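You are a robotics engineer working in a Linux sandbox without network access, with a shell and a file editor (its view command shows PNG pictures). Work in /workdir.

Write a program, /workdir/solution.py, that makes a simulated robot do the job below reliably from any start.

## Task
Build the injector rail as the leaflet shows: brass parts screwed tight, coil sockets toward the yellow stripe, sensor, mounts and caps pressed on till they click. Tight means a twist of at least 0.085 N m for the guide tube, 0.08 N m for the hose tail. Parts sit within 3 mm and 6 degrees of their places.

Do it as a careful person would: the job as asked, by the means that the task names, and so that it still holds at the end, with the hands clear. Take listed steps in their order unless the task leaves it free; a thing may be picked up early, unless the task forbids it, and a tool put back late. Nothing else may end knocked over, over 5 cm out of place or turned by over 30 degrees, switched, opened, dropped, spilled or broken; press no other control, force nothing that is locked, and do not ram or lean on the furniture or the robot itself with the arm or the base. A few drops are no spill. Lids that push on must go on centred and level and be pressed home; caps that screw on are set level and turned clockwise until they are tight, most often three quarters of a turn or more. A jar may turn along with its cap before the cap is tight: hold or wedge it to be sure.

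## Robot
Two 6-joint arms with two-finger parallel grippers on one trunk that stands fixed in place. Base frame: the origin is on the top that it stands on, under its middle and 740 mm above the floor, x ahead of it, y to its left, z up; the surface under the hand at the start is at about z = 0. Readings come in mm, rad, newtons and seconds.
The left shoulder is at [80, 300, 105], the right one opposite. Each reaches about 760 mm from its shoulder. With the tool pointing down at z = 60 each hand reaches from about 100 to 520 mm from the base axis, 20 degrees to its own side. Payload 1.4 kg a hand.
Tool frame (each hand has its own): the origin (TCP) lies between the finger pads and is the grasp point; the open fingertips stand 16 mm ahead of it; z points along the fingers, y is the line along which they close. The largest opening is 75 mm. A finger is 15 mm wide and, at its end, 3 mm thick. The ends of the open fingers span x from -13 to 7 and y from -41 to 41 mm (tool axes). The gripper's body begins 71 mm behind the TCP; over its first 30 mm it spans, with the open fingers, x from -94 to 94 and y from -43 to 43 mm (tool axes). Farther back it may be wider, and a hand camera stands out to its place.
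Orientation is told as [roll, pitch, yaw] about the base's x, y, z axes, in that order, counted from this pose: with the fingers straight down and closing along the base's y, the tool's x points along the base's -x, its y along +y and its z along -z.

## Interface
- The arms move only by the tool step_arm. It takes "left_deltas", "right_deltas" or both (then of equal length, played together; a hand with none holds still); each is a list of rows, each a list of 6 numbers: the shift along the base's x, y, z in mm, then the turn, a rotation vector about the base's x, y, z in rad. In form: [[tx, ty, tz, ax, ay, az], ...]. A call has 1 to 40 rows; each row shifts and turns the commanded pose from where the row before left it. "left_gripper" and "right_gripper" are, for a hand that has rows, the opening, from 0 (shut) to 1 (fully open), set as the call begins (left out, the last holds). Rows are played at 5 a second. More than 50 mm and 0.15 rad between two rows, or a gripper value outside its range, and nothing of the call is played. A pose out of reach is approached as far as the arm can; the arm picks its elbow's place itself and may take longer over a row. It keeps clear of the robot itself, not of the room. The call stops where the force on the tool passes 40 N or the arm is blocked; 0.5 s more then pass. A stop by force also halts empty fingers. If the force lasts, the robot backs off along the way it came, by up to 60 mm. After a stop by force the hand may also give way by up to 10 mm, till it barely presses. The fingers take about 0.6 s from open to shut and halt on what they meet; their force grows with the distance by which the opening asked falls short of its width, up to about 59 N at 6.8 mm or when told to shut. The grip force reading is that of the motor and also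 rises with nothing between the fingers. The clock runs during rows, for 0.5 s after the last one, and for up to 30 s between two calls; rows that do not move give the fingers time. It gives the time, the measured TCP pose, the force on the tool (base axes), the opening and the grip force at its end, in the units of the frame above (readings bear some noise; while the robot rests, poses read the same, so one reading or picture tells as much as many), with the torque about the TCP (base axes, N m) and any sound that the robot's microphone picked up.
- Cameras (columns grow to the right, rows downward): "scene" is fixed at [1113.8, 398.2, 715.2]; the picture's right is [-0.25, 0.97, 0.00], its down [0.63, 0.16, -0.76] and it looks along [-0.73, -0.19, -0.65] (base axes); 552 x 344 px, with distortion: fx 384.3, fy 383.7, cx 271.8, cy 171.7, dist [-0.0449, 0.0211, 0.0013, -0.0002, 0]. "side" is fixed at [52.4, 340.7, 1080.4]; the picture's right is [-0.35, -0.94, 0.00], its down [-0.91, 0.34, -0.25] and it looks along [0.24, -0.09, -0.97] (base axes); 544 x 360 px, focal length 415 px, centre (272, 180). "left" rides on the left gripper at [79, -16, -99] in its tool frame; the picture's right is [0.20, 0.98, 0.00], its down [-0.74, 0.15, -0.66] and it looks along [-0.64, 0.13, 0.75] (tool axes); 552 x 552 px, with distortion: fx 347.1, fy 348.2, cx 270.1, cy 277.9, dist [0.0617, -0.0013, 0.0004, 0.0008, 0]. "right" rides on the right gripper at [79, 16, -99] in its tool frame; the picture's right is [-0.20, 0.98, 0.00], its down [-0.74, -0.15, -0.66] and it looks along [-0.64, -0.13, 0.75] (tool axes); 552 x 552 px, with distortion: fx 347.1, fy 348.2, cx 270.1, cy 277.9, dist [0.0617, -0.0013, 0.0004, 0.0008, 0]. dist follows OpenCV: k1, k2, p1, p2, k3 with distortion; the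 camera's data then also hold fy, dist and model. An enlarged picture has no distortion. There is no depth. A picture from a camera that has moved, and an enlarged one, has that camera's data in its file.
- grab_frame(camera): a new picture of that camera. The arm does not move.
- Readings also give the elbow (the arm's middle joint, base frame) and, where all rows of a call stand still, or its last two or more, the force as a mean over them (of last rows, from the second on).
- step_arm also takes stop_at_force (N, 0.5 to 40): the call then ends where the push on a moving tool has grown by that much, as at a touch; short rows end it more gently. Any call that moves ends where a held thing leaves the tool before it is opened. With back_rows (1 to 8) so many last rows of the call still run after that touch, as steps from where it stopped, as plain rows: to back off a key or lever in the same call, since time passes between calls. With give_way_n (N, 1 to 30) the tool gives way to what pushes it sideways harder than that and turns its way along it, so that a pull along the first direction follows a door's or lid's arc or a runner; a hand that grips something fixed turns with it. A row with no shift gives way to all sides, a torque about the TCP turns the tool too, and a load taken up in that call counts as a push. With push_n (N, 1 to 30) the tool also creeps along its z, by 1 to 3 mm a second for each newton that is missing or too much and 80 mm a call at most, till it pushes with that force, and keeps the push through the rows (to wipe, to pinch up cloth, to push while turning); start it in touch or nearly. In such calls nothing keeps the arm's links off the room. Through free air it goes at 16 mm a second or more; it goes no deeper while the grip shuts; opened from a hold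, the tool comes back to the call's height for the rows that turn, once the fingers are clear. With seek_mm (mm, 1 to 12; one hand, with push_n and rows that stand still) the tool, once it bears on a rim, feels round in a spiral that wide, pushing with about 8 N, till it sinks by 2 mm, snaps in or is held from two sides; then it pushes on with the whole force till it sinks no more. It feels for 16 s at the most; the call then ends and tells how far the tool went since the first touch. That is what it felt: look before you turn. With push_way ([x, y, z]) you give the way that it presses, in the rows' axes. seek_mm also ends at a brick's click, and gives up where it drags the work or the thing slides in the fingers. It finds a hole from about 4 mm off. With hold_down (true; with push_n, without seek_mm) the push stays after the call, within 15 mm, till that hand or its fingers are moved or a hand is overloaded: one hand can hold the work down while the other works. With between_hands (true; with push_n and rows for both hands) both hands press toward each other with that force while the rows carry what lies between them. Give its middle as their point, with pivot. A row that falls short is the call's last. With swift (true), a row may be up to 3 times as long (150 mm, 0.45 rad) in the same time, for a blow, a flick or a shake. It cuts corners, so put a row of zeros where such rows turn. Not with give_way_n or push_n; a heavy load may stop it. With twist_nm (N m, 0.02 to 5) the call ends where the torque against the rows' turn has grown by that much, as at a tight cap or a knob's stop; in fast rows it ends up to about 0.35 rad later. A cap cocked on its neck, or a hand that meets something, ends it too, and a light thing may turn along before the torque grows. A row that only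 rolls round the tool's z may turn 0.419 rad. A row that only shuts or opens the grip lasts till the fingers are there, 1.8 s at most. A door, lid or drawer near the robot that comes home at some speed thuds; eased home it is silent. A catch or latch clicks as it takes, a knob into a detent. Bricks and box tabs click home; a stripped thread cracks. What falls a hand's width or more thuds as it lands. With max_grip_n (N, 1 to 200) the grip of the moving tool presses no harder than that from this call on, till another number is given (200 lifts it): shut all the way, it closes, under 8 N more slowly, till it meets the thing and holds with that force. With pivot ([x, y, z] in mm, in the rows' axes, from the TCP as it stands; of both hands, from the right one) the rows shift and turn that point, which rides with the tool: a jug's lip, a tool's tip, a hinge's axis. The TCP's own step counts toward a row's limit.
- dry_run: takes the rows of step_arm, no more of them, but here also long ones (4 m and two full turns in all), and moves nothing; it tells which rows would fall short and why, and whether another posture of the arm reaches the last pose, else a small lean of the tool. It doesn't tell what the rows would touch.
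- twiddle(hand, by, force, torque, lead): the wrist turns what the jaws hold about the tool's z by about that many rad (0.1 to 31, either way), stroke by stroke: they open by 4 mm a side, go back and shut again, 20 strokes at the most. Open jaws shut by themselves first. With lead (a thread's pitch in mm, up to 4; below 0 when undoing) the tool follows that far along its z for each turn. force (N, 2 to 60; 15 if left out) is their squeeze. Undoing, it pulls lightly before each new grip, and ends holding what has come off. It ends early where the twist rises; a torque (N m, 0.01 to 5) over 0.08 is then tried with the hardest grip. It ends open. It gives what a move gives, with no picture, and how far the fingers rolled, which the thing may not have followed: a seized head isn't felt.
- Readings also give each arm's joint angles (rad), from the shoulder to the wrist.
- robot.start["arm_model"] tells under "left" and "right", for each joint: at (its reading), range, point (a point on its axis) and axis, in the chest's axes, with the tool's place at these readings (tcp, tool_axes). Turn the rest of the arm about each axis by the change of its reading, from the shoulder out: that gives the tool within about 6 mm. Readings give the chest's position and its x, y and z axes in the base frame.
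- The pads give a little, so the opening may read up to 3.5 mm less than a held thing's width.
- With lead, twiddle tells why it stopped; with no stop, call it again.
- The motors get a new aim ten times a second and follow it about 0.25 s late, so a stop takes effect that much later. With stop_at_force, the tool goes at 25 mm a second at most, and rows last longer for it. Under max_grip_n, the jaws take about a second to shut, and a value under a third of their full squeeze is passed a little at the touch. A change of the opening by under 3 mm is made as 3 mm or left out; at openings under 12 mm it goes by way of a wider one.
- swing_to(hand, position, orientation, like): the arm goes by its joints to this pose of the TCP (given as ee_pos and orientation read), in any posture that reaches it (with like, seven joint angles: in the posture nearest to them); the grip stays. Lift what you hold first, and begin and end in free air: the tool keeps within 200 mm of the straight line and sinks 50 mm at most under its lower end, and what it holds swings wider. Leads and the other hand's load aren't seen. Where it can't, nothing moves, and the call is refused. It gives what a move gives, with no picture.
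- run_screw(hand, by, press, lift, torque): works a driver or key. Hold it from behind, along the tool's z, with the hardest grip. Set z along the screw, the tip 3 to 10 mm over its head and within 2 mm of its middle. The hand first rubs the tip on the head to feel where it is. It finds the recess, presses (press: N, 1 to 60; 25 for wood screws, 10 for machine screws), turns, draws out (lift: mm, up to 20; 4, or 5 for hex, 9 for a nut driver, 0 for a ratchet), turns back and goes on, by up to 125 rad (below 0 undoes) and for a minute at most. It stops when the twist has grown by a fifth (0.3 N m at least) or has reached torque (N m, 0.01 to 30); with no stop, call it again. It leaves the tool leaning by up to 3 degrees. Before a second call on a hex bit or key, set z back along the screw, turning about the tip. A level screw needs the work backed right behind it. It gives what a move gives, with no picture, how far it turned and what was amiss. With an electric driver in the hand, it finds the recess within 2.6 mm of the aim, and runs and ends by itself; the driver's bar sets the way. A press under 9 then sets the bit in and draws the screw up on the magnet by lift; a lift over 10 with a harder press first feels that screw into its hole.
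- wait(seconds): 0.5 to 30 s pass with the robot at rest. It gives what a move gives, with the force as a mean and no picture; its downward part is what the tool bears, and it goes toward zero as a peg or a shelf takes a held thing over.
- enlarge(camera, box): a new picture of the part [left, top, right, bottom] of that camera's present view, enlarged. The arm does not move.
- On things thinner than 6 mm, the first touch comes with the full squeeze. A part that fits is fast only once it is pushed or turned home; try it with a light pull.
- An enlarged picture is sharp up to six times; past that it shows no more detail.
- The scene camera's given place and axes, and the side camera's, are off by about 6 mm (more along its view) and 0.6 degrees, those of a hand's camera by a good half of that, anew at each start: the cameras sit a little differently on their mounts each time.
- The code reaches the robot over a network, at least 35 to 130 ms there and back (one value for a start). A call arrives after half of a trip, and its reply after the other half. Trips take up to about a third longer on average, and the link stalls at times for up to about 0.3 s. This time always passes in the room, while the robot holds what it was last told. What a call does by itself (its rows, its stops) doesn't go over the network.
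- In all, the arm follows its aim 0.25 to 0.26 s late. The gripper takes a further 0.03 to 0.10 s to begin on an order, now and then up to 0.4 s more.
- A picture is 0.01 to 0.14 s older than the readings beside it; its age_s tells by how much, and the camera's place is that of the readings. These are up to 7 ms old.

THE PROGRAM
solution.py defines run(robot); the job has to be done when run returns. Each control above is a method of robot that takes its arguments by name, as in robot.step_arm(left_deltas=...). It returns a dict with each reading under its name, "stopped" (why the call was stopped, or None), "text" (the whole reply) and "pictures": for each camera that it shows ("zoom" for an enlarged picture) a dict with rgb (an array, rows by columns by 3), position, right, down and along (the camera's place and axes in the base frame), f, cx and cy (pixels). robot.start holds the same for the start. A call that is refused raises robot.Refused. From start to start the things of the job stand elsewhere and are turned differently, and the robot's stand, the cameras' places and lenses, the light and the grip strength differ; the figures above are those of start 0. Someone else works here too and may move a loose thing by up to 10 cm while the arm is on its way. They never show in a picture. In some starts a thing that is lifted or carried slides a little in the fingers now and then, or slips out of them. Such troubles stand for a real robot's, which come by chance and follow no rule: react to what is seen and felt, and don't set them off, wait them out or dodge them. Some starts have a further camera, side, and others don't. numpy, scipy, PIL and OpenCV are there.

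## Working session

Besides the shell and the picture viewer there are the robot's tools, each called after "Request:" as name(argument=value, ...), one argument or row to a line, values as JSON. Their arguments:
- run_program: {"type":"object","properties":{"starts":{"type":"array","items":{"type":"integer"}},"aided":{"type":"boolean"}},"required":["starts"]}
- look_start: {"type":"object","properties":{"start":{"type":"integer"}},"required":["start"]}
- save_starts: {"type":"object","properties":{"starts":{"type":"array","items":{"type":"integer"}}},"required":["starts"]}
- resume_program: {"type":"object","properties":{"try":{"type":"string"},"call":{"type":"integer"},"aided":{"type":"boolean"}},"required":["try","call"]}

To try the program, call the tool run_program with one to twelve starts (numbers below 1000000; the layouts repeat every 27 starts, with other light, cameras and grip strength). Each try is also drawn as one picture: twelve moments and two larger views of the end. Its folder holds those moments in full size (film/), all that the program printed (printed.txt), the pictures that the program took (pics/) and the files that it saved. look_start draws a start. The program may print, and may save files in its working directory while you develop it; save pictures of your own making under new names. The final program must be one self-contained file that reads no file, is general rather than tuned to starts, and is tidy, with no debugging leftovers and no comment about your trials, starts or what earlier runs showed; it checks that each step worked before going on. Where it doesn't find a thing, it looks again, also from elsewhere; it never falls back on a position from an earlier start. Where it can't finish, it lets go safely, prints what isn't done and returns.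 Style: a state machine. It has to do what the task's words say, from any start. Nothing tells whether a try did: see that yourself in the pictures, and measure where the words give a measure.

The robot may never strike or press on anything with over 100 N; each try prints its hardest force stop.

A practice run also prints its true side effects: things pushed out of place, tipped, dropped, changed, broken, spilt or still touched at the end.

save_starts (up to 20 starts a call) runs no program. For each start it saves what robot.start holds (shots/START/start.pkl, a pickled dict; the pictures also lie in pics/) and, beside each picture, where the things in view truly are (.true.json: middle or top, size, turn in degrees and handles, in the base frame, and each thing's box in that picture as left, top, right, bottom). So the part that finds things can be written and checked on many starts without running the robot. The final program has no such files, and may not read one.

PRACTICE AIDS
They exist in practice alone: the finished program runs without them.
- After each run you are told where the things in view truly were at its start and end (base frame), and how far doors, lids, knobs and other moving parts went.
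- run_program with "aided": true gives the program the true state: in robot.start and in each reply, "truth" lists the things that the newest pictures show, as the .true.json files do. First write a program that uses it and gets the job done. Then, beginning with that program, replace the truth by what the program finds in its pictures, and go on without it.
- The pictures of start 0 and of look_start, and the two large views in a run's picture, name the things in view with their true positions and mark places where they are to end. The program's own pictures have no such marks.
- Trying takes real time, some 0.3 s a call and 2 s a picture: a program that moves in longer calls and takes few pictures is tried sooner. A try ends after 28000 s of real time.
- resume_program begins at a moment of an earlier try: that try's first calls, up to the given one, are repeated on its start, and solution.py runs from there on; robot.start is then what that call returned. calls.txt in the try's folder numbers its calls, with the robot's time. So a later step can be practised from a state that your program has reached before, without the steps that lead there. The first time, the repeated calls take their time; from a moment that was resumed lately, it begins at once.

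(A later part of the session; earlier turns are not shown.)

```bash
cd /workdir; cat src/a_geo.py src/b_models.py src/b_parts.py src/c_vision.py
```

```text
"""Builds the injector rail.

The hand cameras find the rail and calibrate the arms against it; all poses are then kept in the rail's frame, in mm.
Each part is found, regrasped until it points the right way, set in its place, fastened and checked in a new picture.
"""
import itertools
import math

import cv2
import numpy as np
from scipy.spatial import ConvexHull

DEG = math.pi / 180
UP = np.array([0.0, 0.0, 1.0])
HANDS = ("left", "right")


# ------------------------------------------------------------------ geometry

def rx(a):
    c, s = math.cos(a), math.sin(a)
    return np.array([[1, 0, 0], [0, c, -s], [0, s, c]])


def ry(a):
    c, s = math.cos(a), math.sin(a)
    return np.array([[c, 0, s], [0, 1, 0], [-s, 0, c]])


def rz(a):
    c, s = math.cos(a), math.sin(a)
    return np.array([[c, -s, 0], [s, c, 0], [0, 0, 1]])


def turn(vector):
    return cv2.Rodrigues(np.asarray(vector, float))[0]


def turn_vector(R):
    axis = np.array([R[2, 1] - R[1, 2], R[0, 2] - R[2, 0], R[1, 0] - R[0, 1]]) / 2
    sine, cosine = math.sqrt(axis @ axis), (R[0, 0] + R[1, 1] + R[2, 2] - 1) / 2
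    if sine < 1e-4:
        return axis if cosine > 0 else cv2.Rodrigues(np.ascontiguousarray(R))[0].ravel()
    return axis * math.atan2(sine, cosine) / sine


def pose(R=None, p=(0, 0, 0)):
    T = np.eye(4)
    T[:3, 3] = p
    if R is not None:
        T[:3, :3] = R
    return T


def shift(x=0.0, y=0.0, z=0.0):
    return pose(p=(x, y, z))


def flat(x, y, yaw):
    return pose(rz(yaw), (x, y, 0))


def heading(T):
    return math.atan2(T[1, 0], T[0, 0])


def inv(T):
    return pose(T[:3, :3].T, -T[:3, :3].T @ T[:3, 3])


def apply(T, points):
    return np.asarray(points, float) @ T[:3, :3].T + T[:3, 3]


def small(d):
    """The pose that shifts by d[:3] and turns by d[3:]."""
    return pose(turn(d[3:]), d[:3])


def gap(A, B):
    """The six numbers d with A @ small(d) = B."""
    D = inv(A) @ B
    return np.concatenate([D[:3, 3], turn_vector(D[:3, :3])])


def between(A, B, mm, rad):
    """Even steps from one pose to another, none longer than given."""
    d = gap(A, B)
    n = max(1, math.ceil(max(norm(d[:3]) / mm, norm(d[3:]) / rad)))
    return [A @ small(d * (i + 1) / n) for i in range(n)]


def adjoint(T):
    """Carries a small motion in the frame T over to the frame that T is given in."""
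    A = np.zeros((6, 6))
    A[:3, :3] = A[3:, 3:] = T[:3, :3]
    A[:3, 3:] = np.cross(T[:3, 3], T[:3, :3].T).T
    return A


def spread(mm, degrees):
    """The covariance of a pose from its standard deviations."""
    return np.diag(np.concatenate([np.ones(3) * mm, np.ones(3) * degrees * DEG]) ** 2)


def norm(v):
    return float(np.linalg.norm(v))


def angle(a, b):
    return math.acos(np.clip(np.dot(a, b) / norm(a) / norm(b), -1, 1))


def wrap(a):
    return (a + math.pi) % (2 * math.pi) - math.pi


# ---------------------------------------------------------------- kinematics

DOWN = np.diag([-1.0, 1.0, -1.0])
SIDE = {"left": 1, "right": -1}
UPPER_ARM, FOREARM, FOREARM_BEND, WRIST_LINK = 264.0, 252.24, 0.2402, 74.0
WRIST_TO_TCP = np.array([44.0, 0.0, 166.3])
JOINT_LOW = np.array([-2.58, -1.536, 0.035, -1.536, -1.536, -2.059])
JOINT_HIGH = np.array([2.58, 2.059, 3.054, 1.536, 1.536, 2.059])


def arm_base(hand):
    return np.array([60.0, 300.0 * SIDE[hand], 105.0])


def skeleton(q, hand):
    """Shoulder, elbow, wrist pitch and wrist yaw joints, and the tool's pose."""
    c, s = math.cos(q[0]), math.sin(q[0])
    pitch = q[1] + q[2] + q[3]
    r, z, joints = 20.0, 105.0, []
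    for length, a in ((0, 0), (UPPER_ARM, q[1]), (FOREARM, q[1] + q[2] - FOREARM_BEND), (WRIST_LINK, pitch)):
        r, z = r + length * math.sin(a), z + length * math.cos(a)
        joints.append((60 + r * c, 300 * SIDE[hand] + r * s, z))
    R = rz(q[0]) @ ry(pitch) @ rx(-q[4]) @ rz(-q[5])
    return joints, pose(R, R @ WRIST_TO_TCP + joints[3])


def forward(q, hand):
    return skeleton(q, hand)[1]


def inverse(T, hand):
    """The joint angles for a tool pose, elbow up, or None beyond the arm's length."""
    R = T[:3, :3]
    wrist = T[:3, 3] - R @ WRIST_TO_TCP - arm_base(hand)
    swing = math.atan2(wrist[1], wrist[0])
    A = rz(-swing) @ R
    yaw = math.asin(min(1.0, max(-1.0, A[1, 2])))
    pitch = math.atan2(A[0, 2], A[2, 2]) % (2 * math.pi)
    B = (ry(pitch) @ rx(-yaw)).T @ A
    r = math.hypot(wrist[0], wrist[1]) - 20 - WRIST_LINK * math.sin(pitch)
    z = wrist[2] - WRIST_LINK * math.cos(pitch)
    c = (r * r + z * z - UPPER_ARM ** 2 - FOREARM ** 2) / (2 * UPPER_ARM * FOREARM)
    if abs(c) > 1:
        return None
    bend = math.acos(c)
    shoulder = math.atan2(r, z) - math.atan2(FOREARM * math.sin(bend), UPPER_ARM + FOREARM * c)
    elbow = bend + FOREARM_BEND
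    return np.array([swing, shoulder, elbow, pitch - shoulder - elbow, yaw, -math.atan2(B[1, 0], B[0, 0])])


def joint_room(q):
    """How far the joint nearest to its end still is from it."""
    if q is None:
        return -1.0
    return min((q - JOINT_LOW).min(), (JOINT_HIGH - q).min(), q[2] - FOREARM_BEND - 0.1)


def read_pose(reading, hand):
    roll, pitch, yaw = reading[hand + "_orientation"]
    return pose(rz(yaw) @ ry(pitch) @ rx(roll) @ DOWN, reading[hand + "_ee_pos"])


# -------------------------------------------------------------------- models

class Model:
    """A rigid thing made of convex solids, each given as (paint, corner points)."""

    def __init__(self, solids, spacing=2.0):
        self.paints = np.array([paint for paint, _ in solids])
        self.corners = [np.array(points, float) for _, points in solids]
        self.points = np.concatenate(self.corners)
        self.centres = np.array([(p.min(0) + p.max(0)) / 2 for p in self.corners])
        self.radii = np.array([np.linalg.norm(p - c, axis=1).max() for p, c in zip(self.corners, self.centres)])
        planes, samples = [], []
        for k, points in enumerate(self.corners):
            hull = ConvexHull(points)
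            planes.append(np.unique(hull.equations.round(5), axis=0))
            for face, others in enumerate(hull.neighbors):
                for j, other in enumerate(others):
                    one, two = hull.equations[face], hull.equations[other]
                    if other > face and one[:3] @ two[:3] < 0.9999:
                        a, b = points[np.delete(hull.simplices[face], j)]
                        n = max(1, round(norm(b - a) / spacing))
                        rest = np.concatenate([(b - a) / norm(b - a), one, two, [k, norm(b - a) / n]])
                        samples += [np.concatenate([a + (b - a) * (i + 0.5) / n, rest]) for i in range(n)]
        most = max(map(len, planes))
        self.planes = np.array([np.concatenate([p, p[[0] * (most - len(p))]]) for p in planes])
        self.samples = np.array(samples)

    def outline(self, eye):
        """Points on the solids' outlines as seen from eye: place, tangent, outward way, solid, length."""
        s, eye = self.samples, np.append(eye, 1)
        s = s[(s[:, 6:10] @ eye > 0) != (s[:, 10:14] @ eye > 0)]
        return s[:, :3], s[:, 3:6], s[:, 6:9] + s[:, 10:13], s[:, 14].astype(int), s[:, 15]

    def hit(self, eye, rays):
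        """For rays of unit length: the distance to the first solid met, and which that is."""
        to = self.centres - eye
        along = rays @ to.T
        ray, solid = np.nonzero((to * to).sum(1) - along ** 2 < self.radii ** 2)
        slope = np.einsum("nfk,nk->nf", self.planes[solid, :, :3], rays[ray])
        t = -(self.planes @ np.append(eye, 1))[solid] / np.where(np.abs(slope) < 1e-9, 1e-9, slope)
        enter = np.where(slope <= -1e-9, t, -np.inf).max(1, initial=-np.inf)
        leave = np.where(slope > -1e-9, t, np.inf).min(1, initial=np.inf)
        met = (enter < leave) & (enter > 0)
        table = np.full(along.shape, np.inf)
        table[ray[met], solid[met]] = enter[met]
        return table.min(1), table.argmin(1)


def box(paint, x, y, z):
    return paint, list(itertools.product(x, y, z))


def lathe(paint, profile, x=0.0, y=0.0, sides=32):
    """A solid about an upright axis, from (height, radius) pairs."""
    around = np.arange(sides) * 2 * math.pi / sides
    return paint, [(x + r * math.cos(a), y + r * math.sin(a), z) for z, r in profile for a in around]


def rod(paint, r, z0, z1, x=0.0, y=0.0, sides=32):
    return lathe(paint, [(z0, r), (z1, r)], x, y, sides)


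def hole(paint, r, z, x=0.0, y=0.0):
    return rod(paint, r, z - 0.05, z + 0.05, x, y)


SEAT_X, SEAT_YS, END_Y, PEG_X = 10.5, (-63.0, -21.0, 21.0, 63.0), 104.0, -30.0
RAIL = Model(
    [box("blue", (-49.3, 49.3), (-149.4, 149.4), (0, 12)),
     box("yellow", (-47.7, -35.5), (-85.1, 85.1), (11.9, 12.1)),
     box("steel", (-9.2, 30.2), (-120.5, 120.5), (12, 36.8)),
     rod("steel", 8, 36.8, 44.8, SEAT_X, END_Y), hole("black", 4.3, 44.8, SEAT_X, END_Y),
     rod("steel", 10.3, 36.8, 49.6, SEAT_X, -END_Y), hole("black", 4.3, 49.6, SEAT_X, -END_Y)]
    + [box("steel", (-42.1, -9.2), (y - 12.5, y + 12.5), (12, 24.6)) for y in (-END_Y, END_Y)]
    + [rod("steel", 8.5, 36.8, 44.9, SEAT_X, y) for y in SEAT_YS]
    + [hole("black", 6.5, 44.9, SEAT_X, y) for y in SEAT_YS]
    + [rod("steel", 3, 24.6, 33.5, PEG_X, y, sides=12) for y in (-END_Y, END_Y)]
    + [box("unsure", (-1, 22), (s * 120.5, s * 137), (12, 29)) for s in (1, -1)]
    + [box("unsure", (-33, -9), (y - 4, y + 4), (18, 26)) for y in SEAT_YS], spacing=5.0)

RINGS = [(-40.0, -280.0 + 38.5 * i) for i in range(-2, 3)]
HOLDER = Model([box("unsure", (-55, -25), (-385, -175), (0, 4))] + [rod("unsure", 11, 4, 12, x, y, 12) for x, y in RINGS])
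LEAFLET = Model([("unsure", [(x, y, z) for y in (-215, 215) for x, z in ((0, 0), (145, 262), (195, 0))])], spacing=500)

FINGER = [("black", [(x, y, z) for z, back, thick in part for x in (back, 4.8) for y in (0, thick)])
          for part in ([(16, -4.8, 2.5), (-12, -30, 6)], [(-12, -30, 6), (-49, -64, 20.5), (-57, -64, 20.5)])]
FINGER += [box("black", (-88, -50), (0, 21), (-57, -42)), box("black", (-93, 5), (-30, 22), (-66, -54))]
PALM = [box("black", (-93, 5), (-48, 48), (-80, -57)), rod("black", 30, -170, -78, -44, sides=12)]


def hand_solids(width):
    """The corner points of the hand's solids in the tool frame."""
    fingers = [(np.array(p) + [0, width / 2, 0]) * [1, s, 1] for s in (1, -1) for _, p in FINGER]
    return fingers + [np.array(p, float) for _, p in PALM]


def nut(z0, z1):
    """The brass parts' hexagon, with a flat toward +x."""
    paint, points = rod("brass", 13.3, z0, z1, sides=6)
    return paint, np.array(points) @ rz(30 * DEG).T


LYING = ("lying", "rolled")


class Kind:
    """A sort of part. Its frame has the origin in its foot and z along its axis.

    radius and body: the radius and the ends of the section that the fingers take; grips: the best heights on it;
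    stances: how it can rest, with the tilt of its axis; rare: the stances that it has only after a fall;
    roll: how far it is rolled to one side or the other when lying; gloss: faces that may mirror the lamps.
    """

    def __init__(self, name, paint, solids, radius, body, grips, stances, rare=(), roll=0, gloss=()):
        self.name, self.paint, self.model = name, paint, Model(solids)
        self.looks = [self.model, Model([*solids, *gloss])] if gloss else [self.model]
        self.radius, self.body, self.grips, self.rare = radius, body, grips, rare
        self.length, self.skin = self.model.points[:, 2].max(), self.model.samples[:, :3]
        self.stances = {}
        for stance, tilt in stances.items():
            T = pose(ry(tilt * DEG) @ rz({"lying": roll, "rolled": -roll}.get(stance, 0) * DEG))
            self.stances[stance] = self.resting(T @ shift(z=-self.length / 2))

    def resting(self, T):
        """A pose moved up or down until the part touches the table."""
        return shift(z=-apply(T, self.model.points)[:, 2].min()) @ T


PLUNGER = Kind("plunger", "steel",
               [lathe("steel", [(2.4, 6), (25, 6), (25.8, 5.2)]), rod("red", 5.9, 0, 2.4), hole("shine", 5.2, 25.8)],
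               6, (0, 25.8), (19, 22), {"upright": 0, "lying": 90, "inverted": 180})
TUBE = Kind("guide tube", "brass",
            [nut(0, 11.8), lathe("brass", [(11.8, 8.5), (38.8, 8.5), (40.2, 7.1)]),
             lathe("brass", [(40.2, 3.5), (47.2, 3.5), (48, 2.7)])],
            8.5, (11.8, 39.5), (30, 33), {"lying": 97.3, "upright": 0})
TAIL = Kind("hose tail", "brass", [nut(0, 14.3), lathe("brass", [(14.3, 5.3), (22, 6.3), (33, 6.3), (40, 5)])],
            6.3, (14.3, 39), (29, 32), {"lying": 104, "upright": 0})
SENSOR = Kind("sensor", "green",
              [lathe("brass", [(0, 3.3), (0.7, 4), (10.8, 4)]), rod("green", 9, 10.8, 29.3),
               rod("black", 6.5, 29.3, 37)],
              9, (10.8, 29.3), (22,), {"lying": 90, "inverted": 180})
MOUNT = Kind("mount", "blue",
             [lathe("blue", [(0, 10), (14, 10), (15, 9)]), rod("steel", 8.9, 15, 15.8), rod("steel", 2.4, 15.8, 25)],
             10, (0, 15.8), (11, 14), {"lying": 90, "upright": 0})
COIL = Kind("coil", "orange",
            [rod("steel", 15, 0, 1.6), rod("orange", 14.9, 1.6, 25.2), rod("steel", 15, 25.2, 26.8),
             hole("orange", 8.7, 0), hole("orange", 8.7, 26.8), box("black", (12, 27), (-7.8, 7.8), (10.2, 23))],
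            15, (0, 26.8), (20, 23), {"upright": 0, "lying": 90, "rolled": 90, "inverted": 180},
            rare=("lying", "rolled", "inverted"), roll=74)
CAP = Kind("cap", "black", [lathe("black", [(0, 11.5), (14, 11.5), (15, 10.5)])],
           11.5, (0, 15), (11.5, 14), {"upright": 0, "lying": 90, "inverted": 180},
           rare=("lying", "inverted"), gloss=[hole("shine", 10.5, 15), hole("shine", 11.4, 0)])
KINDS = (PLUNGER, TUBE, TAIL, SENSOR, MOUNT, COIL, CAP)


class Slot:
    """A part's place on the rail, with the height of its foot when home, set on loosely, and meeting its seat."""

    def __init__(self, kind, x, y, home, rest, entry, fastening=None, needs=None):
        self.kind, self.rest, self.entry, self.fastening, self.needs = kind, rest, entry, fastening, needs
        self.pose = self.seen = pose(rz(math.pi), (x, y, home))
        self.filled = self.fast = self.done = False
        self.effort = self.misses = self.searches = 0
        self.viewpoints, self.unseen = [], []


def assembly():
    """The slots, in the leaflet's order."""
    plungers = [Slot(PLUNGER, SEAT_X, y, 38, 38, 45) for y in SEAT_YS]
    tubes = [Slot(TUBE, SEAT_X, y, 38, 42, 64, "screw", under) for y, under in zip(SEAT_YS, plungers)]
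    fittings = [Slot(MOUNT, PEG_X, y, 26, 27.5, 34, "press") for y in (-END_Y, END_Y)]
    fittings += [Slot(SENSOR, SEAT_X, -END_Y, 40, 42, 50, "press"), Slot(TAIL, SEAT_X, END_Y, 38, 42, 45, "screw")]
    coils = [Slot(COIL, SEAT_X, y, 50, 50, 86, None, under) for y, under in zip(SEAT_YS, tubes)]
    caps = [Slot(CAP, SEAT_X, y, 78, 79.5, 86, "press", under) for y, under in zip(SEAT_YS, coils)]
    return plungers + tubes + fittings + coils + caps


# ------------------------------------------------------------------ pictures

# For each paint: weights on the logarithms of red, green and blue (against the table's colour),
# and the values between which a pixel comes to count as that paint.
TINTS = {
    "blue": ((-1, 0, 1), 0.1, 0.7),
    "yellow": ((0.7, 0.3, -1), 0.15, 0.9),
    "brass": ((0.7, 0.3, -1), 0.15, 0.8),
    "green": ((-0.65, 1, -0.35), 0.08, 0.5),
    "orange": ((1, -0.6, -0.4), 0.2, 0.8),
    "red": ((1, -0.6, -0.4), 0.08, 0.6),
    "black": ((-1 / 3, -1 / 3, -1 / 3), 0.05, 1.0),
}


def tint(paint, logs):
    weights, low, high = TINTS[paint]
    return np.clip((logs @ np.float32(weights) - low) / (high - low), 0, 1)


HUES = {"red": (-15, 14), "orange": (12, 37), "brass": (37, 75), "green": (110, 165), "blue": (-165, -120)}


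def shades(logs):
    """For each paint, how surely each pixel shows it and no other."""
    a, b = logs @ np.float32([1, -0.5, -0.5]), logs @ np.float32([0, 0.866, -0.866])
    hue, strength = np.arctan2(b, a) / np.float32(DEG), np.clip((np.hypot(a, b) - 0.1) / 0.25, 0, 1)
    result = {paint: strength * np.clip(np.minimum(hue - low, high - hue) / 6 + 0.5, 0, 1)
              for paint, (low, high) in HUES.items()}
    result["black"] = np.clip(1 - 2 * strength, 0, 1) * np.clip((-logs.mean(-1) - 0.15) / 0.55, 0, 1)
    return result


def table_colour(pictures):
    """The most common colour in a camera's pictures."""
    pixels = np.concatenate([cv2.blur(p["rgb"], (5, 5))[4:270:8, 4::8].reshape(-1, 3) for p in pictures])
    pixels = pixels[(pixels.min(1) > 50) & (pixels.max(1) < 235)].astype(float)
    chroma = np.log(pixels[:, [0, 2]] / pixels[:, [1]])
    centre = np.median(chroma, axis=0)
    for radius in (0.08, 0.05, 0.04, 0.04):
        distance = np.linalg.norm(chroma - centre, axis=1)
        near = distance <= max(radius, np.percentile(distance, 10))
        centre = chroma[near].mean(0)
    return np.median(pixels[near, 1]) * np.exp([centre[0], 0, centre[1]])


class View:
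    """A hand camera's picture without distortion, with the joint readings that go with it."""

    def __init__(self, picture, hand, q, width, table):
        self.hand, self.q, self.width = hand, q, width
        self.f, self.centre = float(picture["f"]), np.array([picture["cx"], picture["cy"]], float) - 0.5
        rgb = np.float32(picture["rgb"]) * np.float32(128 / table)
        self.size = rgb.shape[1::-1]
        self.inside = np.ones(rgb.shape[:2], bool)
        if picture.get("dist") is not None:
            plain = np.array([[self.f, 0, self.centre[0]], [0, self.f, self.centre[1]], [0, 0, 1]])
            lens = plain.copy()
            lens[1, 1] = picture.get("fy", self.f)
            u, v = cv2.initUndistortRectifyMap(lens, np.array(picture["dist"], float), None, plain,
                                               self.size, cv2.CV_32FC1)
            rgb = np.maximum(cv2.remap(rgb, u, v, cv2.INTER_CUBIC, borderMode=cv2.BORDER_REPLICATE), 0)
            self.inside = (u > 0) & (v > 0) & (u < self.size[0] - 1) & (v < self.size[1] - 1)
        self.rgb = cv2.GaussianBlur(rgb, (0, 0), 0.7)
        self.valid = self.open = self.inside
        self.logs = np.log((self.rgb + 10) / 138)

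    def pixels(self, points):
        return points[..., :2] / np.maximum(points[..., 2:], 1.0) * self.f + self.centre

    def rays(self, uv):
        xy = (np.asarray(uv, float) - self.centre) / self.f
        rays = np.concatenate([xy, np.ones_like(xy[..., :1])], axis=-1)
        return rays / np.linalg.norm(rays, axis=-1, keepdims=True)

    def sees(self, uv, mask=None):
        u, v = np.rint(np.clip(uv, -5, 5000)).astype(int).T
        ok = (u >= 0) & (v >= 0) & (u < self.size[0]) & (v < self.size[1])
        return (ok & (self.valid if mask is None else mask)[v * ok, u * ok]).T

    def cover(self, solids, T, grow=0):
        """The pixels that convex solids cover; T is their pose in the camera's frame."""
        mask = np.zeros(self.inside.shape, np.uint8)
        for corners in solids:
            points = apply(T, corners)
            front, back = points[points[:, 2] >= 10], points[points[:, 2] < 10]
            if len(front) and len(back):
                share = (front[:, None, 2:] - 10) / (front[:, None, 2:] - back[None, :, 2:])
                front = np.concatenate([front, (front[:, None] + share * (back - front[:, None])).reshape(-1, 3)])
            if len(front):
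                cv2.fillConvexPoly(mask, cv2.convexHull(np.int32(self.pixels(front) * 8)), 1, shift=3)
        if grow:
            mask = cv2.dilate(mask, cv2.getStructuringElement(cv2.MORPH_ELLIPSE, (2 * grow + 1,) * 2))
        return mask > 0

    def hide_hand(self, mount, margin):
        self.valid = self.inside & ~self.cover(hand_solids(self.width), inv(mount), round(margin * self.f / 140))


def sample(image, uv):
    uv = np.float32(uv)
    return cv2.remap(image, uv[..., 0], uv[..., 1], cv2.INTER_LINEAR, borderMode=cv2.BORDER_REPLICATE)


def first_paint(scene, rays):
    """The distance and paint of what each ray meets first; scene lists (model, pose in the camera)."""
    distance, paint = np.full(len(rays), np.inf), np.full(len(rays), "table", "U8")
    for model, T in scene:
        t, solid = model.hit(inv(T)[:3, 3], rays @ T[:3, :3])
        paint = np.where(t < distance, model.paints[solid], paint)
        distance = np.minimum(t, distance)
    return distance, paint


class Outline:
    """The part of a model's outline that a view shows, with the paint on either side of it."""

    def __init__(self, view, model, T, others=()):
        points, tangents, outward, solid, length = model.outline(inv(T)[:3, 3])
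        place = apply(T, points)
        uv = view.pixels(place)
        along = view.pixels(apply(T, points + 0.1 * tangents)) - uv
        scale = np.linalg.norm(along, axis=1) + 1e-9
        normals = along[:, ::-1] * [1, -1] / scale[:, None]
        normals *= np.sign(((view.pixels(apply(T, points + 0.1 * outward)) - uv) * normals).sum(1))[:, None]
        own = model.paints[solid]
        keep = np.flatnonzero((place[:, 2] > 25) & view.sees(uv) & (own != "unsure"))
        scene, depth = [(model, T), *others], np.linalg.norm(place[keep], axis=1)
        probe = normals[keep] * max(1.0, 0.4 * view.f / max(25.0, norm(T[:3, 3])))
        front, _ = first_paint(scene, place[keep] / depth[:, None])
        _, inner = first_paint(scene, view.rays(uv[keep] - probe))
        _, outer = first_paint(scene, view.rays(uv[keep] + probe))
        good = (front > depth - 0.6) & (inner == own[keep]) & (outer != inner) & (outer != "unsure")
        keep = keep[good]
        self.view, self.points, self.normals = view, points[keep], normals[keep]
        self.inner, self.outer = inner[good], outer[good]
        self.weight = np.minimum(1.0, length[keep] * scale[keep] * 10 / 3)

    def search(self, T, reach):
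        """Looks for the edge across each point. Gives where it is, and how distinct (0 for none)."""
        view, n = self.view, len(self.points)
        uv = view.pixels(apply(T, self.points))
        if not n:
            return uv, np.zeros(0)
        steps = np.arange(-math.ceil(reach) - 4, math.ceil(reach) + 4.1, 0.5)
        lines = uv[:, None] + self.normals[:, None] * steps[:, None]
        rgb = sample(view.rgb, lines)
        logs = np.log((rgb + 10) / 138)
        signal = np.zeros(logs.shape[:2], np.float32)
        tinted = np.zeros(n, bool)
        for paint in TINTS:
            sign = (self.inner == paint) * 1.0 - (self.outer == paint)
            if paint == "black":
                sign[tinted] = 0
            if sign.any():
                signal += sign[:, None] * tint(paint, logs)
                tinted |= sign != 0
        fall = (signal[:, 5:-11] + signal[:, 2:-14] - signal[:, 11:-5] - signal[:, 14:-2]) / 2
        plain = np.linalg.norm((logs[:, 5:-11] - logs[:, 11:-5]) @ CONTRAST, axis=2)
        fall = np.where(tinted[:, None], fall, np.minimum(plain, 0.6))
        seen = view.sees(lines)
        fall *= seen[:, 2:-14] & seen[:, 14:-2]
        best = (fall * np.exp(-0.5 * (steps[8:-8] / (1.2 * reach)) ** 2)).argmax(1)
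        rows = np.arange(n)
        across = rgb[rows, best + 4] - rgb[rows, best + 12]
        chroma = np.isin(self.inner, CHROMATIC) | np.isin(self.outer, CHROMATIC)
        across -= 0.8 * across.mean(1, keepdims=True) * chroma[:, None]
        slope = np.maximum(np.einsum("nsk,nk->ns", rgb[:, :-2] - rgb[:, 2:], across), 0) ** 2
        slope *= np.abs(steps[1:-1] - steps[best + 8, None]) <= 2
        offset = (slope * steps[1:-1]).sum(1) / (slope.sum(1) + 1e-9)
        strength = np.clip(fall[rows, best] * 4 - 0.4, 0, 1) * (slope.sum(1) > 0)
        return uv + self.normals * offset[:, None], strength


def agreement(view, model, T, others=()):
    """How much of a model's outline has an edge within a millimetre or so, less some for the rest."""
    outline, reach = Outline(view, model, T, others), view.f / norm(T[:3, 3])
    found, strength = outline.search(T, 1.5 * reach)
    miss = np.linalg.norm(found - view.pixels(apply(T, outline.points)), axis=1)
    return outline.weight @ (strength / (1 + (miss / reach) ** 2) - 0.4)


CHROMATIC = [paint for paint in TINTS if paint != "black"]
CONTRAST = np.float32([[0.5, 2, 1], [0.5, -2, 1], [0.5, 0, -2]])


class Fit:
    """Fits a model's outline to a view, from an expected pose in the camera and its covariance.

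    pose: the fitted pose; step: from the expected pose to it; information: what the edges tell of it;
    support: the share of the outline that was found; length: how much outline there was to find.
    """

    def __init__(self, view, model, expected, covariance, reach, others=(), first=None):
        prior = np.zeros((7, 7))
        prior[:6, :6], prior[6, 6] = np.linalg.inv(covariance), 1 / 0.25 ** 2
        self.pose, self.support, self.length = expected if first is None else first, 0.0, 0.0
        x, data = np.append(gap(expected, self.pose), 0), np.zeros((7, 7))
        fine = max(2.0, 0.5 * view.f / norm(expected[:3, 3]))
        reaches = [reach * 0.62 ** k for k in range(12) if reach * 0.62 ** k > fine] + [fine, fine]
        for reach in reaches:
            outline = Outline(view, model, self.pose, others)
            found, strength = outline.search(self.pose, reach)
            if np.count_nonzero(strength) < 5:
                self.support = 0.0
                break
            noise, points, normals = max(0.7, reach / 3), outline.points, outline.normals
            for _ in range(3):
                place = apply(self.pose, points)
                miss = ((found - view.pixels(place)) * normals).sum(1) - x[6]
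                g = np.column_stack([normals, -(normals * place[:, :2]).sum(1) / place[:, 2]])
                g = (g * view.f / place[:, 2:]) @ self.pose[:3, :3]
                J = np.column_stack([g, np.cross(points, g), np.ones(len(g))])
                weight = outline.weight * strength / (noise ** 2 + 2 * miss ** 2)
                data = J.T @ (J * weight[:, None])
                d = np.linalg.solve(data + prior, J.T @ (weight * miss) - prior @ x)
                self.pose = self.pose @ small(d[:6])
                x = np.append(gap(expected, self.pose), x[6] + d[6])
            self.length = outline.weight.sum()
            self.support = (outline.weight * strength / (1 + (2 * miss / fine) ** 4)).sum() / self.length
        self.step, self.surprise = x[:6], math.sqrt(x[:6] @ prior[:6, :6] @ x[:6])
        self.information = data[:6, :6] - np.outer(data[:6, 6], data[6, :6]) / (data[6, 6] + prior[6, 6])
        self.covariance = covariance


def absorb(P, J, fit):
    """A Kalman step for a state with covariance P, on which the fitted pose depends by J."""
    S, H, C = fit.covariance, fit.information, P @ J.T
    P = P - C @ H @ np.linalg.solve(np.eye(6) + S @ H, C.T)
    return C @ np.linalg.solve(S, fit.step), (P + P.T) / 2
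```

```bash
cd /workdir; cat src/d_calib.py src/d_find.py
```

```text
# --------------------------------------------------------------- calibration

CAMERA_NOISE = spread(0.7, 0.3)


def stated_mount(reading, hand):
    picture = reading["pictures"][hand]
    u, _, v = np.linalg.svd(np.array([picture["right"], picture["down"], picture["along"]], float).T)
    return inv(read_pose(reading, hand)) @ pose(u @ v, picture["position"])


def gravity_load(q, hand):
    """How the arm's weight bears on each joint, as lever arms in units of 100 mm."""
    joints, T = skeleton(q, hand)
    weight, out = apply(T, (-44, 0, -100)), np.array([math.cos(q[0]), math.sin(q[0]), 0])
    yaw_axis = rz(q[0]) @ ry(q[1] + q[2] + q[3])[:, 0]
    levers = [(weight - joint) @ out for joint in joints[:3]]
    return np.array([0, *levers, np.cross(weight - joints[3], UP) @ yaw_axis, 0]) / 100


class Calibration:
    """A Kalman filter for each arm's errors and for the rail's place. It gives poses in the rail's frame."""

    # Joint offsets, camera mount, sag of the joints under the arm's weight, shift and lean of the arm's base.
    PER_ARM = np.concatenate([np.array([1.5, 1.5, 1.5, 2.5, 2.5, 3.0]) * DEG, [2.5] * 3, [0.4 * DEG] * 3,
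                              np.array([0.15, 0.15, 0.4, 0.4]) * DEG, [4.0, 4.0, 3.0], [0.5 * DEG] * 2])

    def __init__(self, start):
        self.stated = {hand: stated_mount(start, hand) for hand in HANDS}
        self.sigma = np.concatenate([self.PER_ARM, self.PER_ARM, [20, 20, 6 * DEG]])
        self.reset((0, 0, 0))

    def reset(self, rail):
        self.x, self.P = np.concatenate([np.zeros(len(self.sigma) - 3), rail]), np.diag(self.sigma ** 2)

    def span(self, hand):
        first = HANDS.index(hand) * len(self.PER_ARM)
        return slice(first, first + len(self.PER_ARM))

    def joint_error(self, hand, q, x=None):
        own = (self.x if x is None else x)[self.span(hand)]
        return own[:6] + np.concatenate([[0], own[12:16], [0]]) * gravity_load(q, hand)

    def stand(self, x=None):
        """The robot's base frame."""
        return inv(flat(*(self.x if x is None else x)[-3:]))

    def base(self, hand, x=None):
        """The frame in which an arm's kinematics hold."""
        own = (self.x if x is None else x)[self.span(hand)]
        return self.stand(x) @ shift(*arm_base(hand)) @ small([*own[16:21], 0]) @ shift(*-arm_base(hand))

    def tool(self, hand, q, x=None):
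        return self.base(hand, x) @ forward(q + self.joint_error(hand, q, x), hand)

    def mount(self, hand, x=None):
        return self.stated[hand] @ small((self.x if x is None else x)[self.span(hand)][6:12])

    def camera(self, view, x=None):
        return self.tool(view.hand, view.q, x) @ self.mount(view.hand, x)

    def expect(self, view):
        """The pose at which a view should show the rail, its derivative by the state, and its covariance."""
        T, n = inv(self.camera(view)), len(self.x)
        J = np.zeros((6, n))
        for i in [*range(n)[self.span(view.hand)], n - 3, n - 2, n - 1]:
            J[:, i] = gap(T, inv(self.camera(view, self.x + 1e-5 * np.eye(n)[i]))) / 1e-5
        A = adjoint(inv(T))
        return T, J, J @ self.P @ J.T + A @ CAMERA_NOISE @ A.T

    def absorb(self, J, fit):
        step, self.P = absorb(self.P, J, fit)
        self.x = self.x + step


def rail_pattern(draw):
    """What the rail's blue and yellow should look like; draw(x0, x1, half length, z) gives a mask."""
    stripe, plate = draw(-48, -35.5, 85, 12), draw(-49, 49, 149, 10)
    metal = np.maximum(draw(-9, 30, 120, 36), draw(-9, 30, 120, 14))
    blue = np.clip(plate - metal - stripe, 0, 1)
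    return blue - 0.5 * (draw(-62, 62, 165, 10) - blue), 3 * stripe - 0.5 * draw(-62, 30, 110, 12)


def rail_colours(view):
    return [np.clip(3 * tint(paint, view.logs) - 1.4, -0.4, 1) * view.valid for paint in ("blue", "yellow")]


def to_level(camera, rays, z):
    """Where rays of a camera meet a level plane; rays that don't point down end far away."""
    rays = rays @ camera[:3, :3].T
    return camera[:3, 3] + rays * (camera[2, 3] - z) / np.maximum(-rays[..., 2:], 0.02)


def rail_guesses(views, calibration):
    """Places (x, y, yaw) where a yellow stripe of the right size lies on blue, the likeliest first."""
    guesses = []
    rim = [(x, y, 12) for x in (-30, 42) for y in range(-80, 81, 20)]
    rim += [(x, y, 12) for x in (-25, 25) for y in (-140, 140)]
    for view in views:
        camera = calibration.camera(view)
        yellow = np.uint8((tint("yellow", view.logs) > 0.6) & view.valid)
        for contour in cv2.findContours(yellow, cv2.RETR_EXTERNAL, cv2.CHAIN_APPROX_NONE)[0]:
            points = to_level(camera, view.rays(contour[:, 0]), 12)
            centre, (length, width), degrees = cv2.minAreaRect(np.float32(points[:, :2]))
            if not (135 < max(length, width) < 205 and min(length, width) < 45):
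                continue
            for yaw in (degrees + 90 * (length > width) + np.array([0, 180])) * DEG:
                place = flat(*centre, yaw) @ shift(41.6)
                uv = view.pixels(apply(inv(camera) @ place, rim))
                blue = np.mean(tint("blue", sample(view.logs, uv[None])[0]) * view.sees(uv))
                guesses.append((blue - abs(max(length, width) - 170) / 200, (*place[:2, 3], wrap(yaw))))
    return [place for score, place in sorted(guesses, reverse=True) if score > 0.1]


def align_rail(view, T, reach):
    """Turns the camera so that the rail's colours, expected at T, match the picture's."""
    size, pad = (view.size[0] // 4, view.size[1] // 4), math.ceil(reach / 4)
    images = [cv2.resize(np.float32(c), size, interpolation=cv2.INTER_AREA) for c in rail_colours(view)]
    best = (-np.inf, T)
    for roll in np.arange(-3, 4) * min(2.2 * DEG, reach / view.f / 4):
        rolled = pose(rz(roll)) @ T

        def draw(x0, x1, length, z):
            mask = np.zeros((size[1] + 2 * pad, size[0] + 2 * pad), np.float32)
            points = apply(rolled, [(x, y, z) for x in (x0, x1) for y in np.linspace(-length, length, 12)])
            points = points[points[:, 2] > 20]
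            if len(points) > 2:
                uv = (view.pixels(points) - 1.5) / 4 + pad
                cv2.fillConvexPoly(mask, cv2.convexHull(np.int32(uv * 8)), 1, shift=3)
            return mask
        score = sum(cv2.matchTemplate(p, image, cv2.TM_CCORR) for p, image in zip(rail_pattern(draw), images))
        _, top, _, (u, v) = cv2.minMaxLoc(score)
        if top > best[0]:
            best = (top, pose(turn(np.array([v - pad, pad - u, 0]) * 4 / view.f)) @ rolled)
    return best[1]


def pixel_doubt(view, T, covariance, points):
    """The largest standard deviation, in pixels, of some points of a model at T."""
    place = apply(T, points)
    shown = (place[:, 2] > 25) & view.sees(view.pixels(place))
    doubt = 0.0
    for p, there in zip(np.array(points, float)[shown], place[shown]):
        J = T[:3, :3] @ np.column_stack([np.eye(3), np.cross(np.eye(3), p).T])
        J = (J[:2] - np.outer(there[:2] / there[2], J[2])) * view.f / there[2]
        doubt = max(doubt, math.sqrt(np.linalg.eigvalsh(J @ covariance @ J.T)[-1]))
    return doubt


RAIL_MARKS = [(x, y, 20) for x in (-42, 10, 45) for y in (-140, -70, 0, 70, 140)]


def sight_rail(view, calibration, others=()):
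    """Fits the rail in a view and learns from it. others lists (model, pose in the camera)."""
    T, J, S = calibration.expect(view)
    doubt, scale = pixel_doubt(view, T, S, RAIL_MARKS), view.f / max(norm(T[:3, 3]), 120)
    rough = doubt > 3.5 * scale
    if rail_marks_shown(view, calibration) < (8 if rough else 3):
        return None
    first = align_rail(view, T, min(3 * doubt, 70)) if rough else T
    fit = Fit(view, RAIL, T, S, 10 * scale if rough else 2.5 * doubt + 2, others, first)
    if fit.support < 0.45 or fit.surprise > 6 or fit.length < 60:
        return None
    calibration.absorb(J, fit)
    return fit


def rail_marks_shown(view, calibration):
    place = apply(inv(calibration.camera(view)), RAIL_MARKS)
    return int((view.sees(view.pixels(place)) & (place[:, 2] > 25)).sum())


def find_rail(views, calibration):
    """Finds the rail in the views and calibrates on it."""
    calibration.reset((0, 0, 0))
    for guess in rail_guesses(views, calibration)[:8]:
        calibration.reset(guess)
        ordered = sorted(views, key=lambda view: -rail_marks_shown(view, calibration))
        fits = [sight_rail(view, calibration) for view in ordered]
        if sum(fit.length for fit in fits if fit is not None and fit.support > 0.6) > 250:
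            return True
    calibration.reset((0, 0, 0))
    return False


# ------------------------------------------------------------- finding parts

class Plan:
    """A map of the bench, drawn from views: where each paint shows, and small sharp shapes."""

    PAINTS = ("brass", "blue", "green", "orange", "black")
    CELL, HALF = 2.0, 540.0

    def __init__(self, views):
        cell = self.CELL
        size = (round(2 * self.HALF / cell),) * 2
        sums, self.seen = np.zeros((len(self.PAINTS) + 2, *size), np.float32), np.zeros(size, np.float32)
        for view in views:
            to_camera = inv(view.camera) @ shift(-self.HALF, -self.HALF, 11)
            lens = np.array([[view.f, 0, view.centre[0]], [0, view.f, view.centre[1]], [0, 0, 1]])
            H = lens @ (to_camera[:3, [0, 1, 3]] * [cell, cell, 1])

            def laid_flat(image):
                return cv2.warpPerspective(np.float32(image), H, size, flags=cv2.INTER_LINEAR | cv2.WARP_INVERSE_MAP,
                                           borderMode=cv2.BORDER_REPLICATE)
            uv = np.stack(np.meshgrid(*(np.linspace(0, n - 1, 24) for n in view.size)), -1)
            steep = cv2.resize(np.maximum(-(view.rays(uv) @ view.camera[2, :3]), 0), view.size)
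            ahead = np.add.outer(H[2, 1] * np.arange(size[1]), H[2, 0] * np.arange(size[0])) + H[2, 2] > 0
            weight = np.pad(np.where(view.open & (steep > 0.4), steep ** 4, 0)[1:-1, 1:-1], 1)
            weight = laid_flat(weight) * ahead
            blur = max(0.4, 0.4 * cell * view.f / view.camera[2, 3])
            logs = laid_flat(cv2.GaussianBlur(view.logs, (0, 0), blur))
            paper = np.clip(logs @ np.float32([7.1, -6.9, 0.1]), -1.0, 1.0)
            logs -= cv2.resize(cv2.medianBlur(np.uint8(np.clip(logs[::4, ::4].mean(2) * 80 + 160, 0, 255)), 13)
                               / 80 - 2, size)[..., None].astype(np.float32)
            dx, dy = (cv2.Sobel(logs @ CONTRAST, -1, *d) / 8 for d in ((1, 0), (0, 1)))
            inner = cv2.erode(np.uint8(weight > 0), np.ones((5, 5)))
            xx, xy, yy = (cv2.GaussianBlur(p.sum(2) * inner, (0, 0), 5 / cell) for p in (dx * dx, dx * dy, dy * dy))
            sharp = np.sqrt(np.maximum((xx + yy) / 2 - np.hypot((xx - yy) / 2, xy), 0))
            sums += np.array([*map(shades(logs).get, self.PAINTS), sharp, paper]) * weight
            self.seen += weight
        self.maps = dict(zip((*self.PAINTS, "steel", "paper"), sums / (self.seen + 0.01)))

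    def read(self, image, points):
        return sample(np.float32(image), (np.asarray(points)[..., :2] + self.HALF) / self.CELL)

    def peaks(self, paint, floor):
        """Places where a paint is thickest, best first."""
        image = self.maps[paint]
        if paint != "steel":
            image = cv2.GaussianBlur(image, (0, 0), (8 if paint in ("brass", "orange") else 5) / self.CELL)
        top = cv2.dilate(image, np.ones((2 * round(11 / self.CELL) + 1,) * 2))
        rows, columns = np.nonzero((image >= top) & (image > floor))
        return [np.array([columns[i], rows[i]]) * self.CELL - self.HALF for i in np.argsort(-image[rows, columns])]

    def best_place(self, image, points, judge, xs, ys, yaws):
        """The place of a pattern of points on a map that a judge of the values there likes best."""
        centres, best = np.array(list(itertools.product(xs, ys)), float), (-np.inf, None)
        for yaw in np.array(yaws) * DEG:
            score = judge(self.read(image, centres[:, None] + np.array(points) @ rz(yaw)[:2, :2].T))
            if score.max() > best[0]:
                best = (score.max(), flat(*centres[score.argmax()], yaw))
        return best

    def leaflet(self):
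        """The place of the middle of the leaflet's lower edge; its x points away from the reader."""
        pairs = [((d, y), (-d, y)) for y in range(-200, 201, 20) for d in (8, 18)]
        pairs += [((d, s * 200), (d, s * 240)) for s in (1, -1) for d in range(10, 50, 6)]
        score, place = self.best_place(self.maps["paper"], np.reshape(pairs, (-1, 2)),
                                       lambda v: np.minimum(v[:, ::2] - v[:, 1::2], 0.4).mean(1),
                                       range(120, 380, 4), range(-160, 161, 8), range(-30, 31, 2))
        return place if score > 0.1 else None


def leaflet_fit(views, place):
    """How sharply some views show the lower edge and the sides of a leaflet in some place."""
    T, total = place @ pose(ry(30 * DEG)), 0.0
    edges = [((0, y, z), (0, y, z + 60)) for y in (-210, 210) for z in (5, 65, 125)]
    edges += [((0, y, 2), (0, y + 100, 2)) for y in (-200, -100, 0, 100)]
    points = apply(T, np.array([np.linspace(*edge, 12) for edge in edges]))
    for view in views:
        near = apply(inv(view.camera), points)
        uv = view.pixels(near)
        across = (uv[:, -1:] - uv[:, :1])[..., ::-1] * [1, -1]
        across *= 3 / (np.linalg.norm(across, axis=2, keepdims=True) + 1e-9)
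        step = (sample(view.logs, uv + across) - sample(view.logs, uv - across)) @ CONTRAST
        shown = view.sees(uv) & (near[..., 2] > 50)
        total += np.minimum(np.linalg.norm(np.median(step * shown[..., None], axis=1), axis=1), 0.25).sum()
    return total


def directed(kind, stance):
    """Whether it matters how a part is turned on the table."""
    return stance in LYING or kind is COIL


class Part:
    """A loose part.

    place: a frame on the ground under its middle; score: how well the pictures matched; seen_from: from how far.
    """

    def __init__(self, kind, stance, place, score=1.0, seen_from=200.0):
        self.kind, self.stance, self.place, self.score, self.seen_from = kind, stance, place, score, seen_from
        self.setbacks = self.clarity = 0
        self.pose = place @ kind.stances[stance]
        self.centre = apply(self.pose, (0, 0, kind.length / 2))


def edge_field(logs):
    """Edges as vectors of twice their angle, so that it doesn't matter which side is the brighter."""
    dx, dy = (cv2.Sobel(logs @ CONTRAST, -1, *d) / 8 for d in ((1, 0), (0, 1)))
    a, b = (dx * dx - dy * dy).sum(2), 2 * (dx * dy).sum(2)
    size = np.hypot(a, b) + 1e-9
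    return [c * np.minimum(np.sqrt(size) / 0.07, 1) / size for c in (a, b)]


class Patch:
    """The piece of a view around a point of the table, at one pixel a millimetre."""

    HALF = 36

    def __init__(self, view, point, reach):
        self.view, self.point, self.reach = view, np.array(point, float), round(reach)
        self.to_camera = inv(view.camera)
        place = apply(self.to_camera, self.point + 10 * UP)
        self.uv, self.scale = view.pixels(place), view.f / max(place[2], 20)
        steps = np.arange(-self.HALF - self.reach, self.HALF + self.reach + 1) * self.scale
        uv = self.uv + np.stack(np.meshgrid(steps, steps), -1)
        shown = np.float32(view.sees(uv, view.open))
        logs = sample(cv2.blur(view.logs, (round(self.scale) | 1,) * 2), uv)
        if shown.any():
            logs -= np.median(logs.mean(2)[shown > 0])
        self.shades = {paint: shade * shown for paint, shade in shades(logs).items()}
        self.edges = [e * shown for e in edge_field(logs)]

    def spots(self, T, points):
        return (self.view.pixels(apply(T, points)) - self.uv) / self.scale + self.HALF

    def colour_score(self, model, T):
        labels = np.full((2 * self.HALF + 1,) * 2, 255, np.uint8)
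        for k in np.argsort(-np.linalg.norm(apply(T, model.centres), axis=1)):
            cv2.fillConvexPoly(labels, cv2.convexHull(np.int32(self.spots(T, model.corners[k]) * 8)), int(k), shift=3)
        around = cv2.dilate(np.uint8(labels < 255), np.ones((9, 9))) * (labels == 255)
        score, area = 0.0, 0.0
        for paint in self.shades.keys() & set(model.paints):
            own = np.float32(np.isin(labels, np.flatnonzero(model.paints == paint)))
            pattern = own - around * min(1.0, 2 * own.sum() / (around.sum() + 1))
            score = score + cv2.matchTemplate(self.shades[paint], np.float32(pattern), cv2.TM_CCORR)
            area += own.sum()
        return score / (area + 1) if "red" in model.paints else score / max(area, 200)

    def edge_score(self, model, T):
        outline = Outline(self.view, model, T)
        u, v = np.clip(np.rint(self.spots(T, outline.points)), 0, 2 * self.HALF).astype(int).T
        x, y = outline.normals.T
        score = 0.0
        for field, part in zip(self.edges, (x * x - y * y, 2 * x * y)):
            pattern = np.zeros((2 * self.HALF + 1,) * 2, np.float32)
            np.add.at(pattern, (v, u), part * outline.weight)
            score = score + cv2.matchTemplate(field, pattern, cv2.TM_CCORR)
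        return score / (outline.weight.sum() + 3)

    def match(self, kind, stance, yaws=None):
        """The part of that kind and stance that matches best near the point."""
        if yaws is None:
            yaws = np.arange(0, 360 if directed(kind, stance) else 60 if kind.paint == "brass" else 1, 15) * DEG
        options = [(yaw, model, self.to_camera @ pose(rz(yaw), self.point) @ kind.stances[stance])
                   for yaw in yaws for model in kind.looks]
        colours = [self.colour_score(model, T) for _, model, T in options]
        top = max(colour.max() for colour in colours)
        weights, best = (0.25, 0.85) if kind is PLUNGER else (0.6, 0.45), (-1.0, pose(p=self.point))
        for (yaw, model, T), colour in zip(options, colours):
            if kind is PLUNGER or colour.max() > max(0.1, top - 0.15):
                _, score, _, at = cv2.minMaxLoc(weights[0] * colour + weights[1] * self.edge_score(model, T))
                if score > best[0]:
                    ray = self.view.rays(self.uv + (np.array(at) - self.reach) * self.scale)
                    best = (score, pose(rz(yaw), to_level(self.view.camera, ray, self.point[2] + 10) - 10 * UP))
        return Part(kind, stance, best[1], best[0], norm(self.point - self.view.camera[:3, 3]))


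def views_of(views, point):
    """The views that show the table around a point, the clearest first."""
    ring = np.array([(14, 0, 5), (-14, 0, 5), (0, 14, 5), (0, -14, 5), (0, 0, 25)]) + point
    ranked = []
    for view in views:
        place = apply(inv(view.camera), ring)
        shown = (view.sees(view.pixels(place), view.open) & (place[:, 2] > 30)).mean()
        steep = view.camera[2, 3] / norm(place[0])
        if shown > 0.5 and steep > 0.4:
            ranked.append((shown ** 2 * min(steep, 0.8) / norm(place[0]), view))
    return [view for _, view in sorted(ranked, key=lambda pair: -pair[0])]


def identify(views, point, guises):
    """The part that best explains a spot, of some guises, each a kind and a stance."""
    views, found = views_of(views, point)[:3], []
    for leading in views:
        patch = Patch(leading, point, 20 if guises[0][0].length > 26 else 12)
        for kind, stance in guises:
            first = patch.match(kind, stance)
            yaws = heading(first.place) + np.array([-8, 0, 8] if stance in LYING else [0]) * DEG
            scores = [first.score] + [max(0.0, Patch(view, first.place[:3, 3], 6).match(kind, stance, yaws).score)
                                      for view in views if view is not leading and first.score > 0.2]
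            first.score = np.mean(scores) - (0.0 if stance == next(iter(kind.stances)) else 0.1)
            found.append(first)
        if kind is PLUNGER or max(part.score for part in found) > 0.5:
            break
    return max(found, key=lambda part: part.score, default=None)


def refine(view, part, others=(), degrees=8):
    """Fits a part's outline where it rests. Its score is then the share of the outline found."""
    stance = part.kind.stances[part.stance]
    A, reach = adjoint(inv(stance)), 2.5 * view.f / norm(part.centre - view.camera[:3, 3])
    fits = [Fit(view, model, inv(view.camera) @ part.pose, A @ spread((3, 3, 1.3), (0.6, 0.6, degrees)) @ A.T,
                reach, others) for model in part.kind.looks]
    fit = max(fits, key=lambda fit: fit.support)
    place = view.camera @ fit.pose @ inv(stance)
    return Part(part.kind, part.stance, pose(rz(heading(place)), place[:3, 3]), fit.support)


CLEAR = 7.0
SOCKET = Model([("black", COIL.model.corners[-1])], spacing=1.0)
SOCKET_YAWS = np.arange(-180, 180, 2) * DEG
SPOOL = Model([rod("orange", 15.8, -0.5, 27.3)])


def socket_scores(view, T, stance, others):
    """How well the socket of a coil that stands at some place in the camera fits, for each turn of the coil."""
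    scale, s = view.f / norm(T[:3, 3]), SOCKET.samples
    image = cv2.GaussianBlur(view.logs @ CONTRAST, (0, 0), 0.25 * scale)
    edges = np.unique(s[:, 6:14].round(3), axis=0, return_inverse=True)[1].ravel() == np.arange(12)[:, None]
    scores = []
    for yaw in SOCKET_YAWS:
        turned = T @ pose(rz(yaw)) @ COIL.stances[stance]
        place, eye = apply(turned, s[:, :3]), inv(turned)[:, 3]
        uv, depth = view.pixels(place), np.linalg.norm(place, axis=1)
        along = view.pixels(apply(turned, s[:, :3] + s[:, 3:6])) - uv
        length = np.linalg.norm(along, axis=1) + 1e-9
        shown = (first_paint([(SPOOL, T), *others], place / depth[:, None])[0] > depth) & view.sees(uv)
        weight = edges * shown * ((s[:, 6:10] @ eye > 0) | (s[:, 10:14] @ eye > 0)) * length / scale
        across = along[:, ::-1] * [1, -1] / length[:, None] * max(1.5, 0.7 * scale)
        lines = np.einsum("en,nsk->esk", weight, sample(image, uv[:, None] + across[:, None] * [[-3], [-1], [1], [3]]))
        steps = np.linalg.norm(np.diff(lines, axis=1), axis=2) / (weight.sum(1, keepdims=True) + 0.5)
        scores.append(weight.sum(1) @ (np.clip(steps @ [-0.5, 1, -0.5] / 0.15, 0, 1) ** 0.5 - 0.25))
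    return np.array(scores) + 3 * (stance == "upright")


def orient_coil(view, coil, expected, stances, others):
    """A standing coil, with the way up and the turn that its socket shows; as expected if that was seen more clearly."""
    scores = np.array([socket_scores(view, inv(view.camera) @ coil.place, stance, others) for stance in stances])
    row, column = np.unravel_index(scores.argmax(), scores.shape)
    best, coil = scores.max(), Part(COIL, stances[row], coil.place @ pose(rz(SOCKET_YAWS[column])))
    scores[row, np.cos(SOCKET_YAWS - SOCKET_YAWS[column]) > math.cos(0.3)] = -np.inf
    clarity = best - scores.max()
    if clarity < min(CLEAR, expected.clarity):
        coil, clarity = Part(COIL, expected.stance, pose(expected.place[:3, :3], coil.place[:3, 3])), expected.clarity
    coil = refine(view, coil, others, 1.5)
    coil.clarity = clarity
    return coil


def bore_contrast(view, cap):
    """How much darker the middle of a standing cap's upper face is than the rest of it."""
    around = np.arange(0, 360, 15) * DEG
    rings = [apply(inv(view.camera) @ cap.place, [(r * math.cos(a), r * math.sin(a), CAP.length) for a in around])
             for r in (2.0, 7.5)]
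    middle, rim = (sample(view.logs, view.pixels(ring)[None])[0].mean(1) for ring in rings)
    return np.percentile(rim, 25) - np.percentile(middle, 25)


def recognise(view, expected, guises, others):
    """What a close view shows where some part is expected: a part of some guises, well measured, or None."""
    patch, best = Patch(view, expected.place[:3, 3], 18), (0.0, None)
    guesses = [patch.match(*guise) for guise in guises]
    guesses.append(Patch(view, expected.place[:3, 3], 4).match(expected.kind, expected.stance))
    if expected.stance in LYING:
        guesses += [patch.match(expected.kind, expected.stance, heading(expected.place) + np.arange(-24, 25, 8) * DEG + a)
                    for a in (0, math.pi)]
    for guess in guesses:
        if guess.score > max(other.score for other in guesses) - 0.2:
            found = refine(view, guess, others)
            stances = [stance for kind, stance in guises if kind is found.kind and stance not in LYING]
            if found.kind is COIL and found.stance in stances:
                found = orient_coil(view, found, expected, stances, others)
            if found.kind is CAP and found.stance in stances:
                found = Part(CAP, stances[-1 if bore_contrast(view, found) > 0.5 else 0], found.place, found.score)
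            merit = found.score + guess.score + 0.05 * ((found.kind, found.stance) == (expected.kind, expected.stance))
            if found.score > 0.5 and merit > best[0]:
                best = (merit, found)
    return best[1]
```

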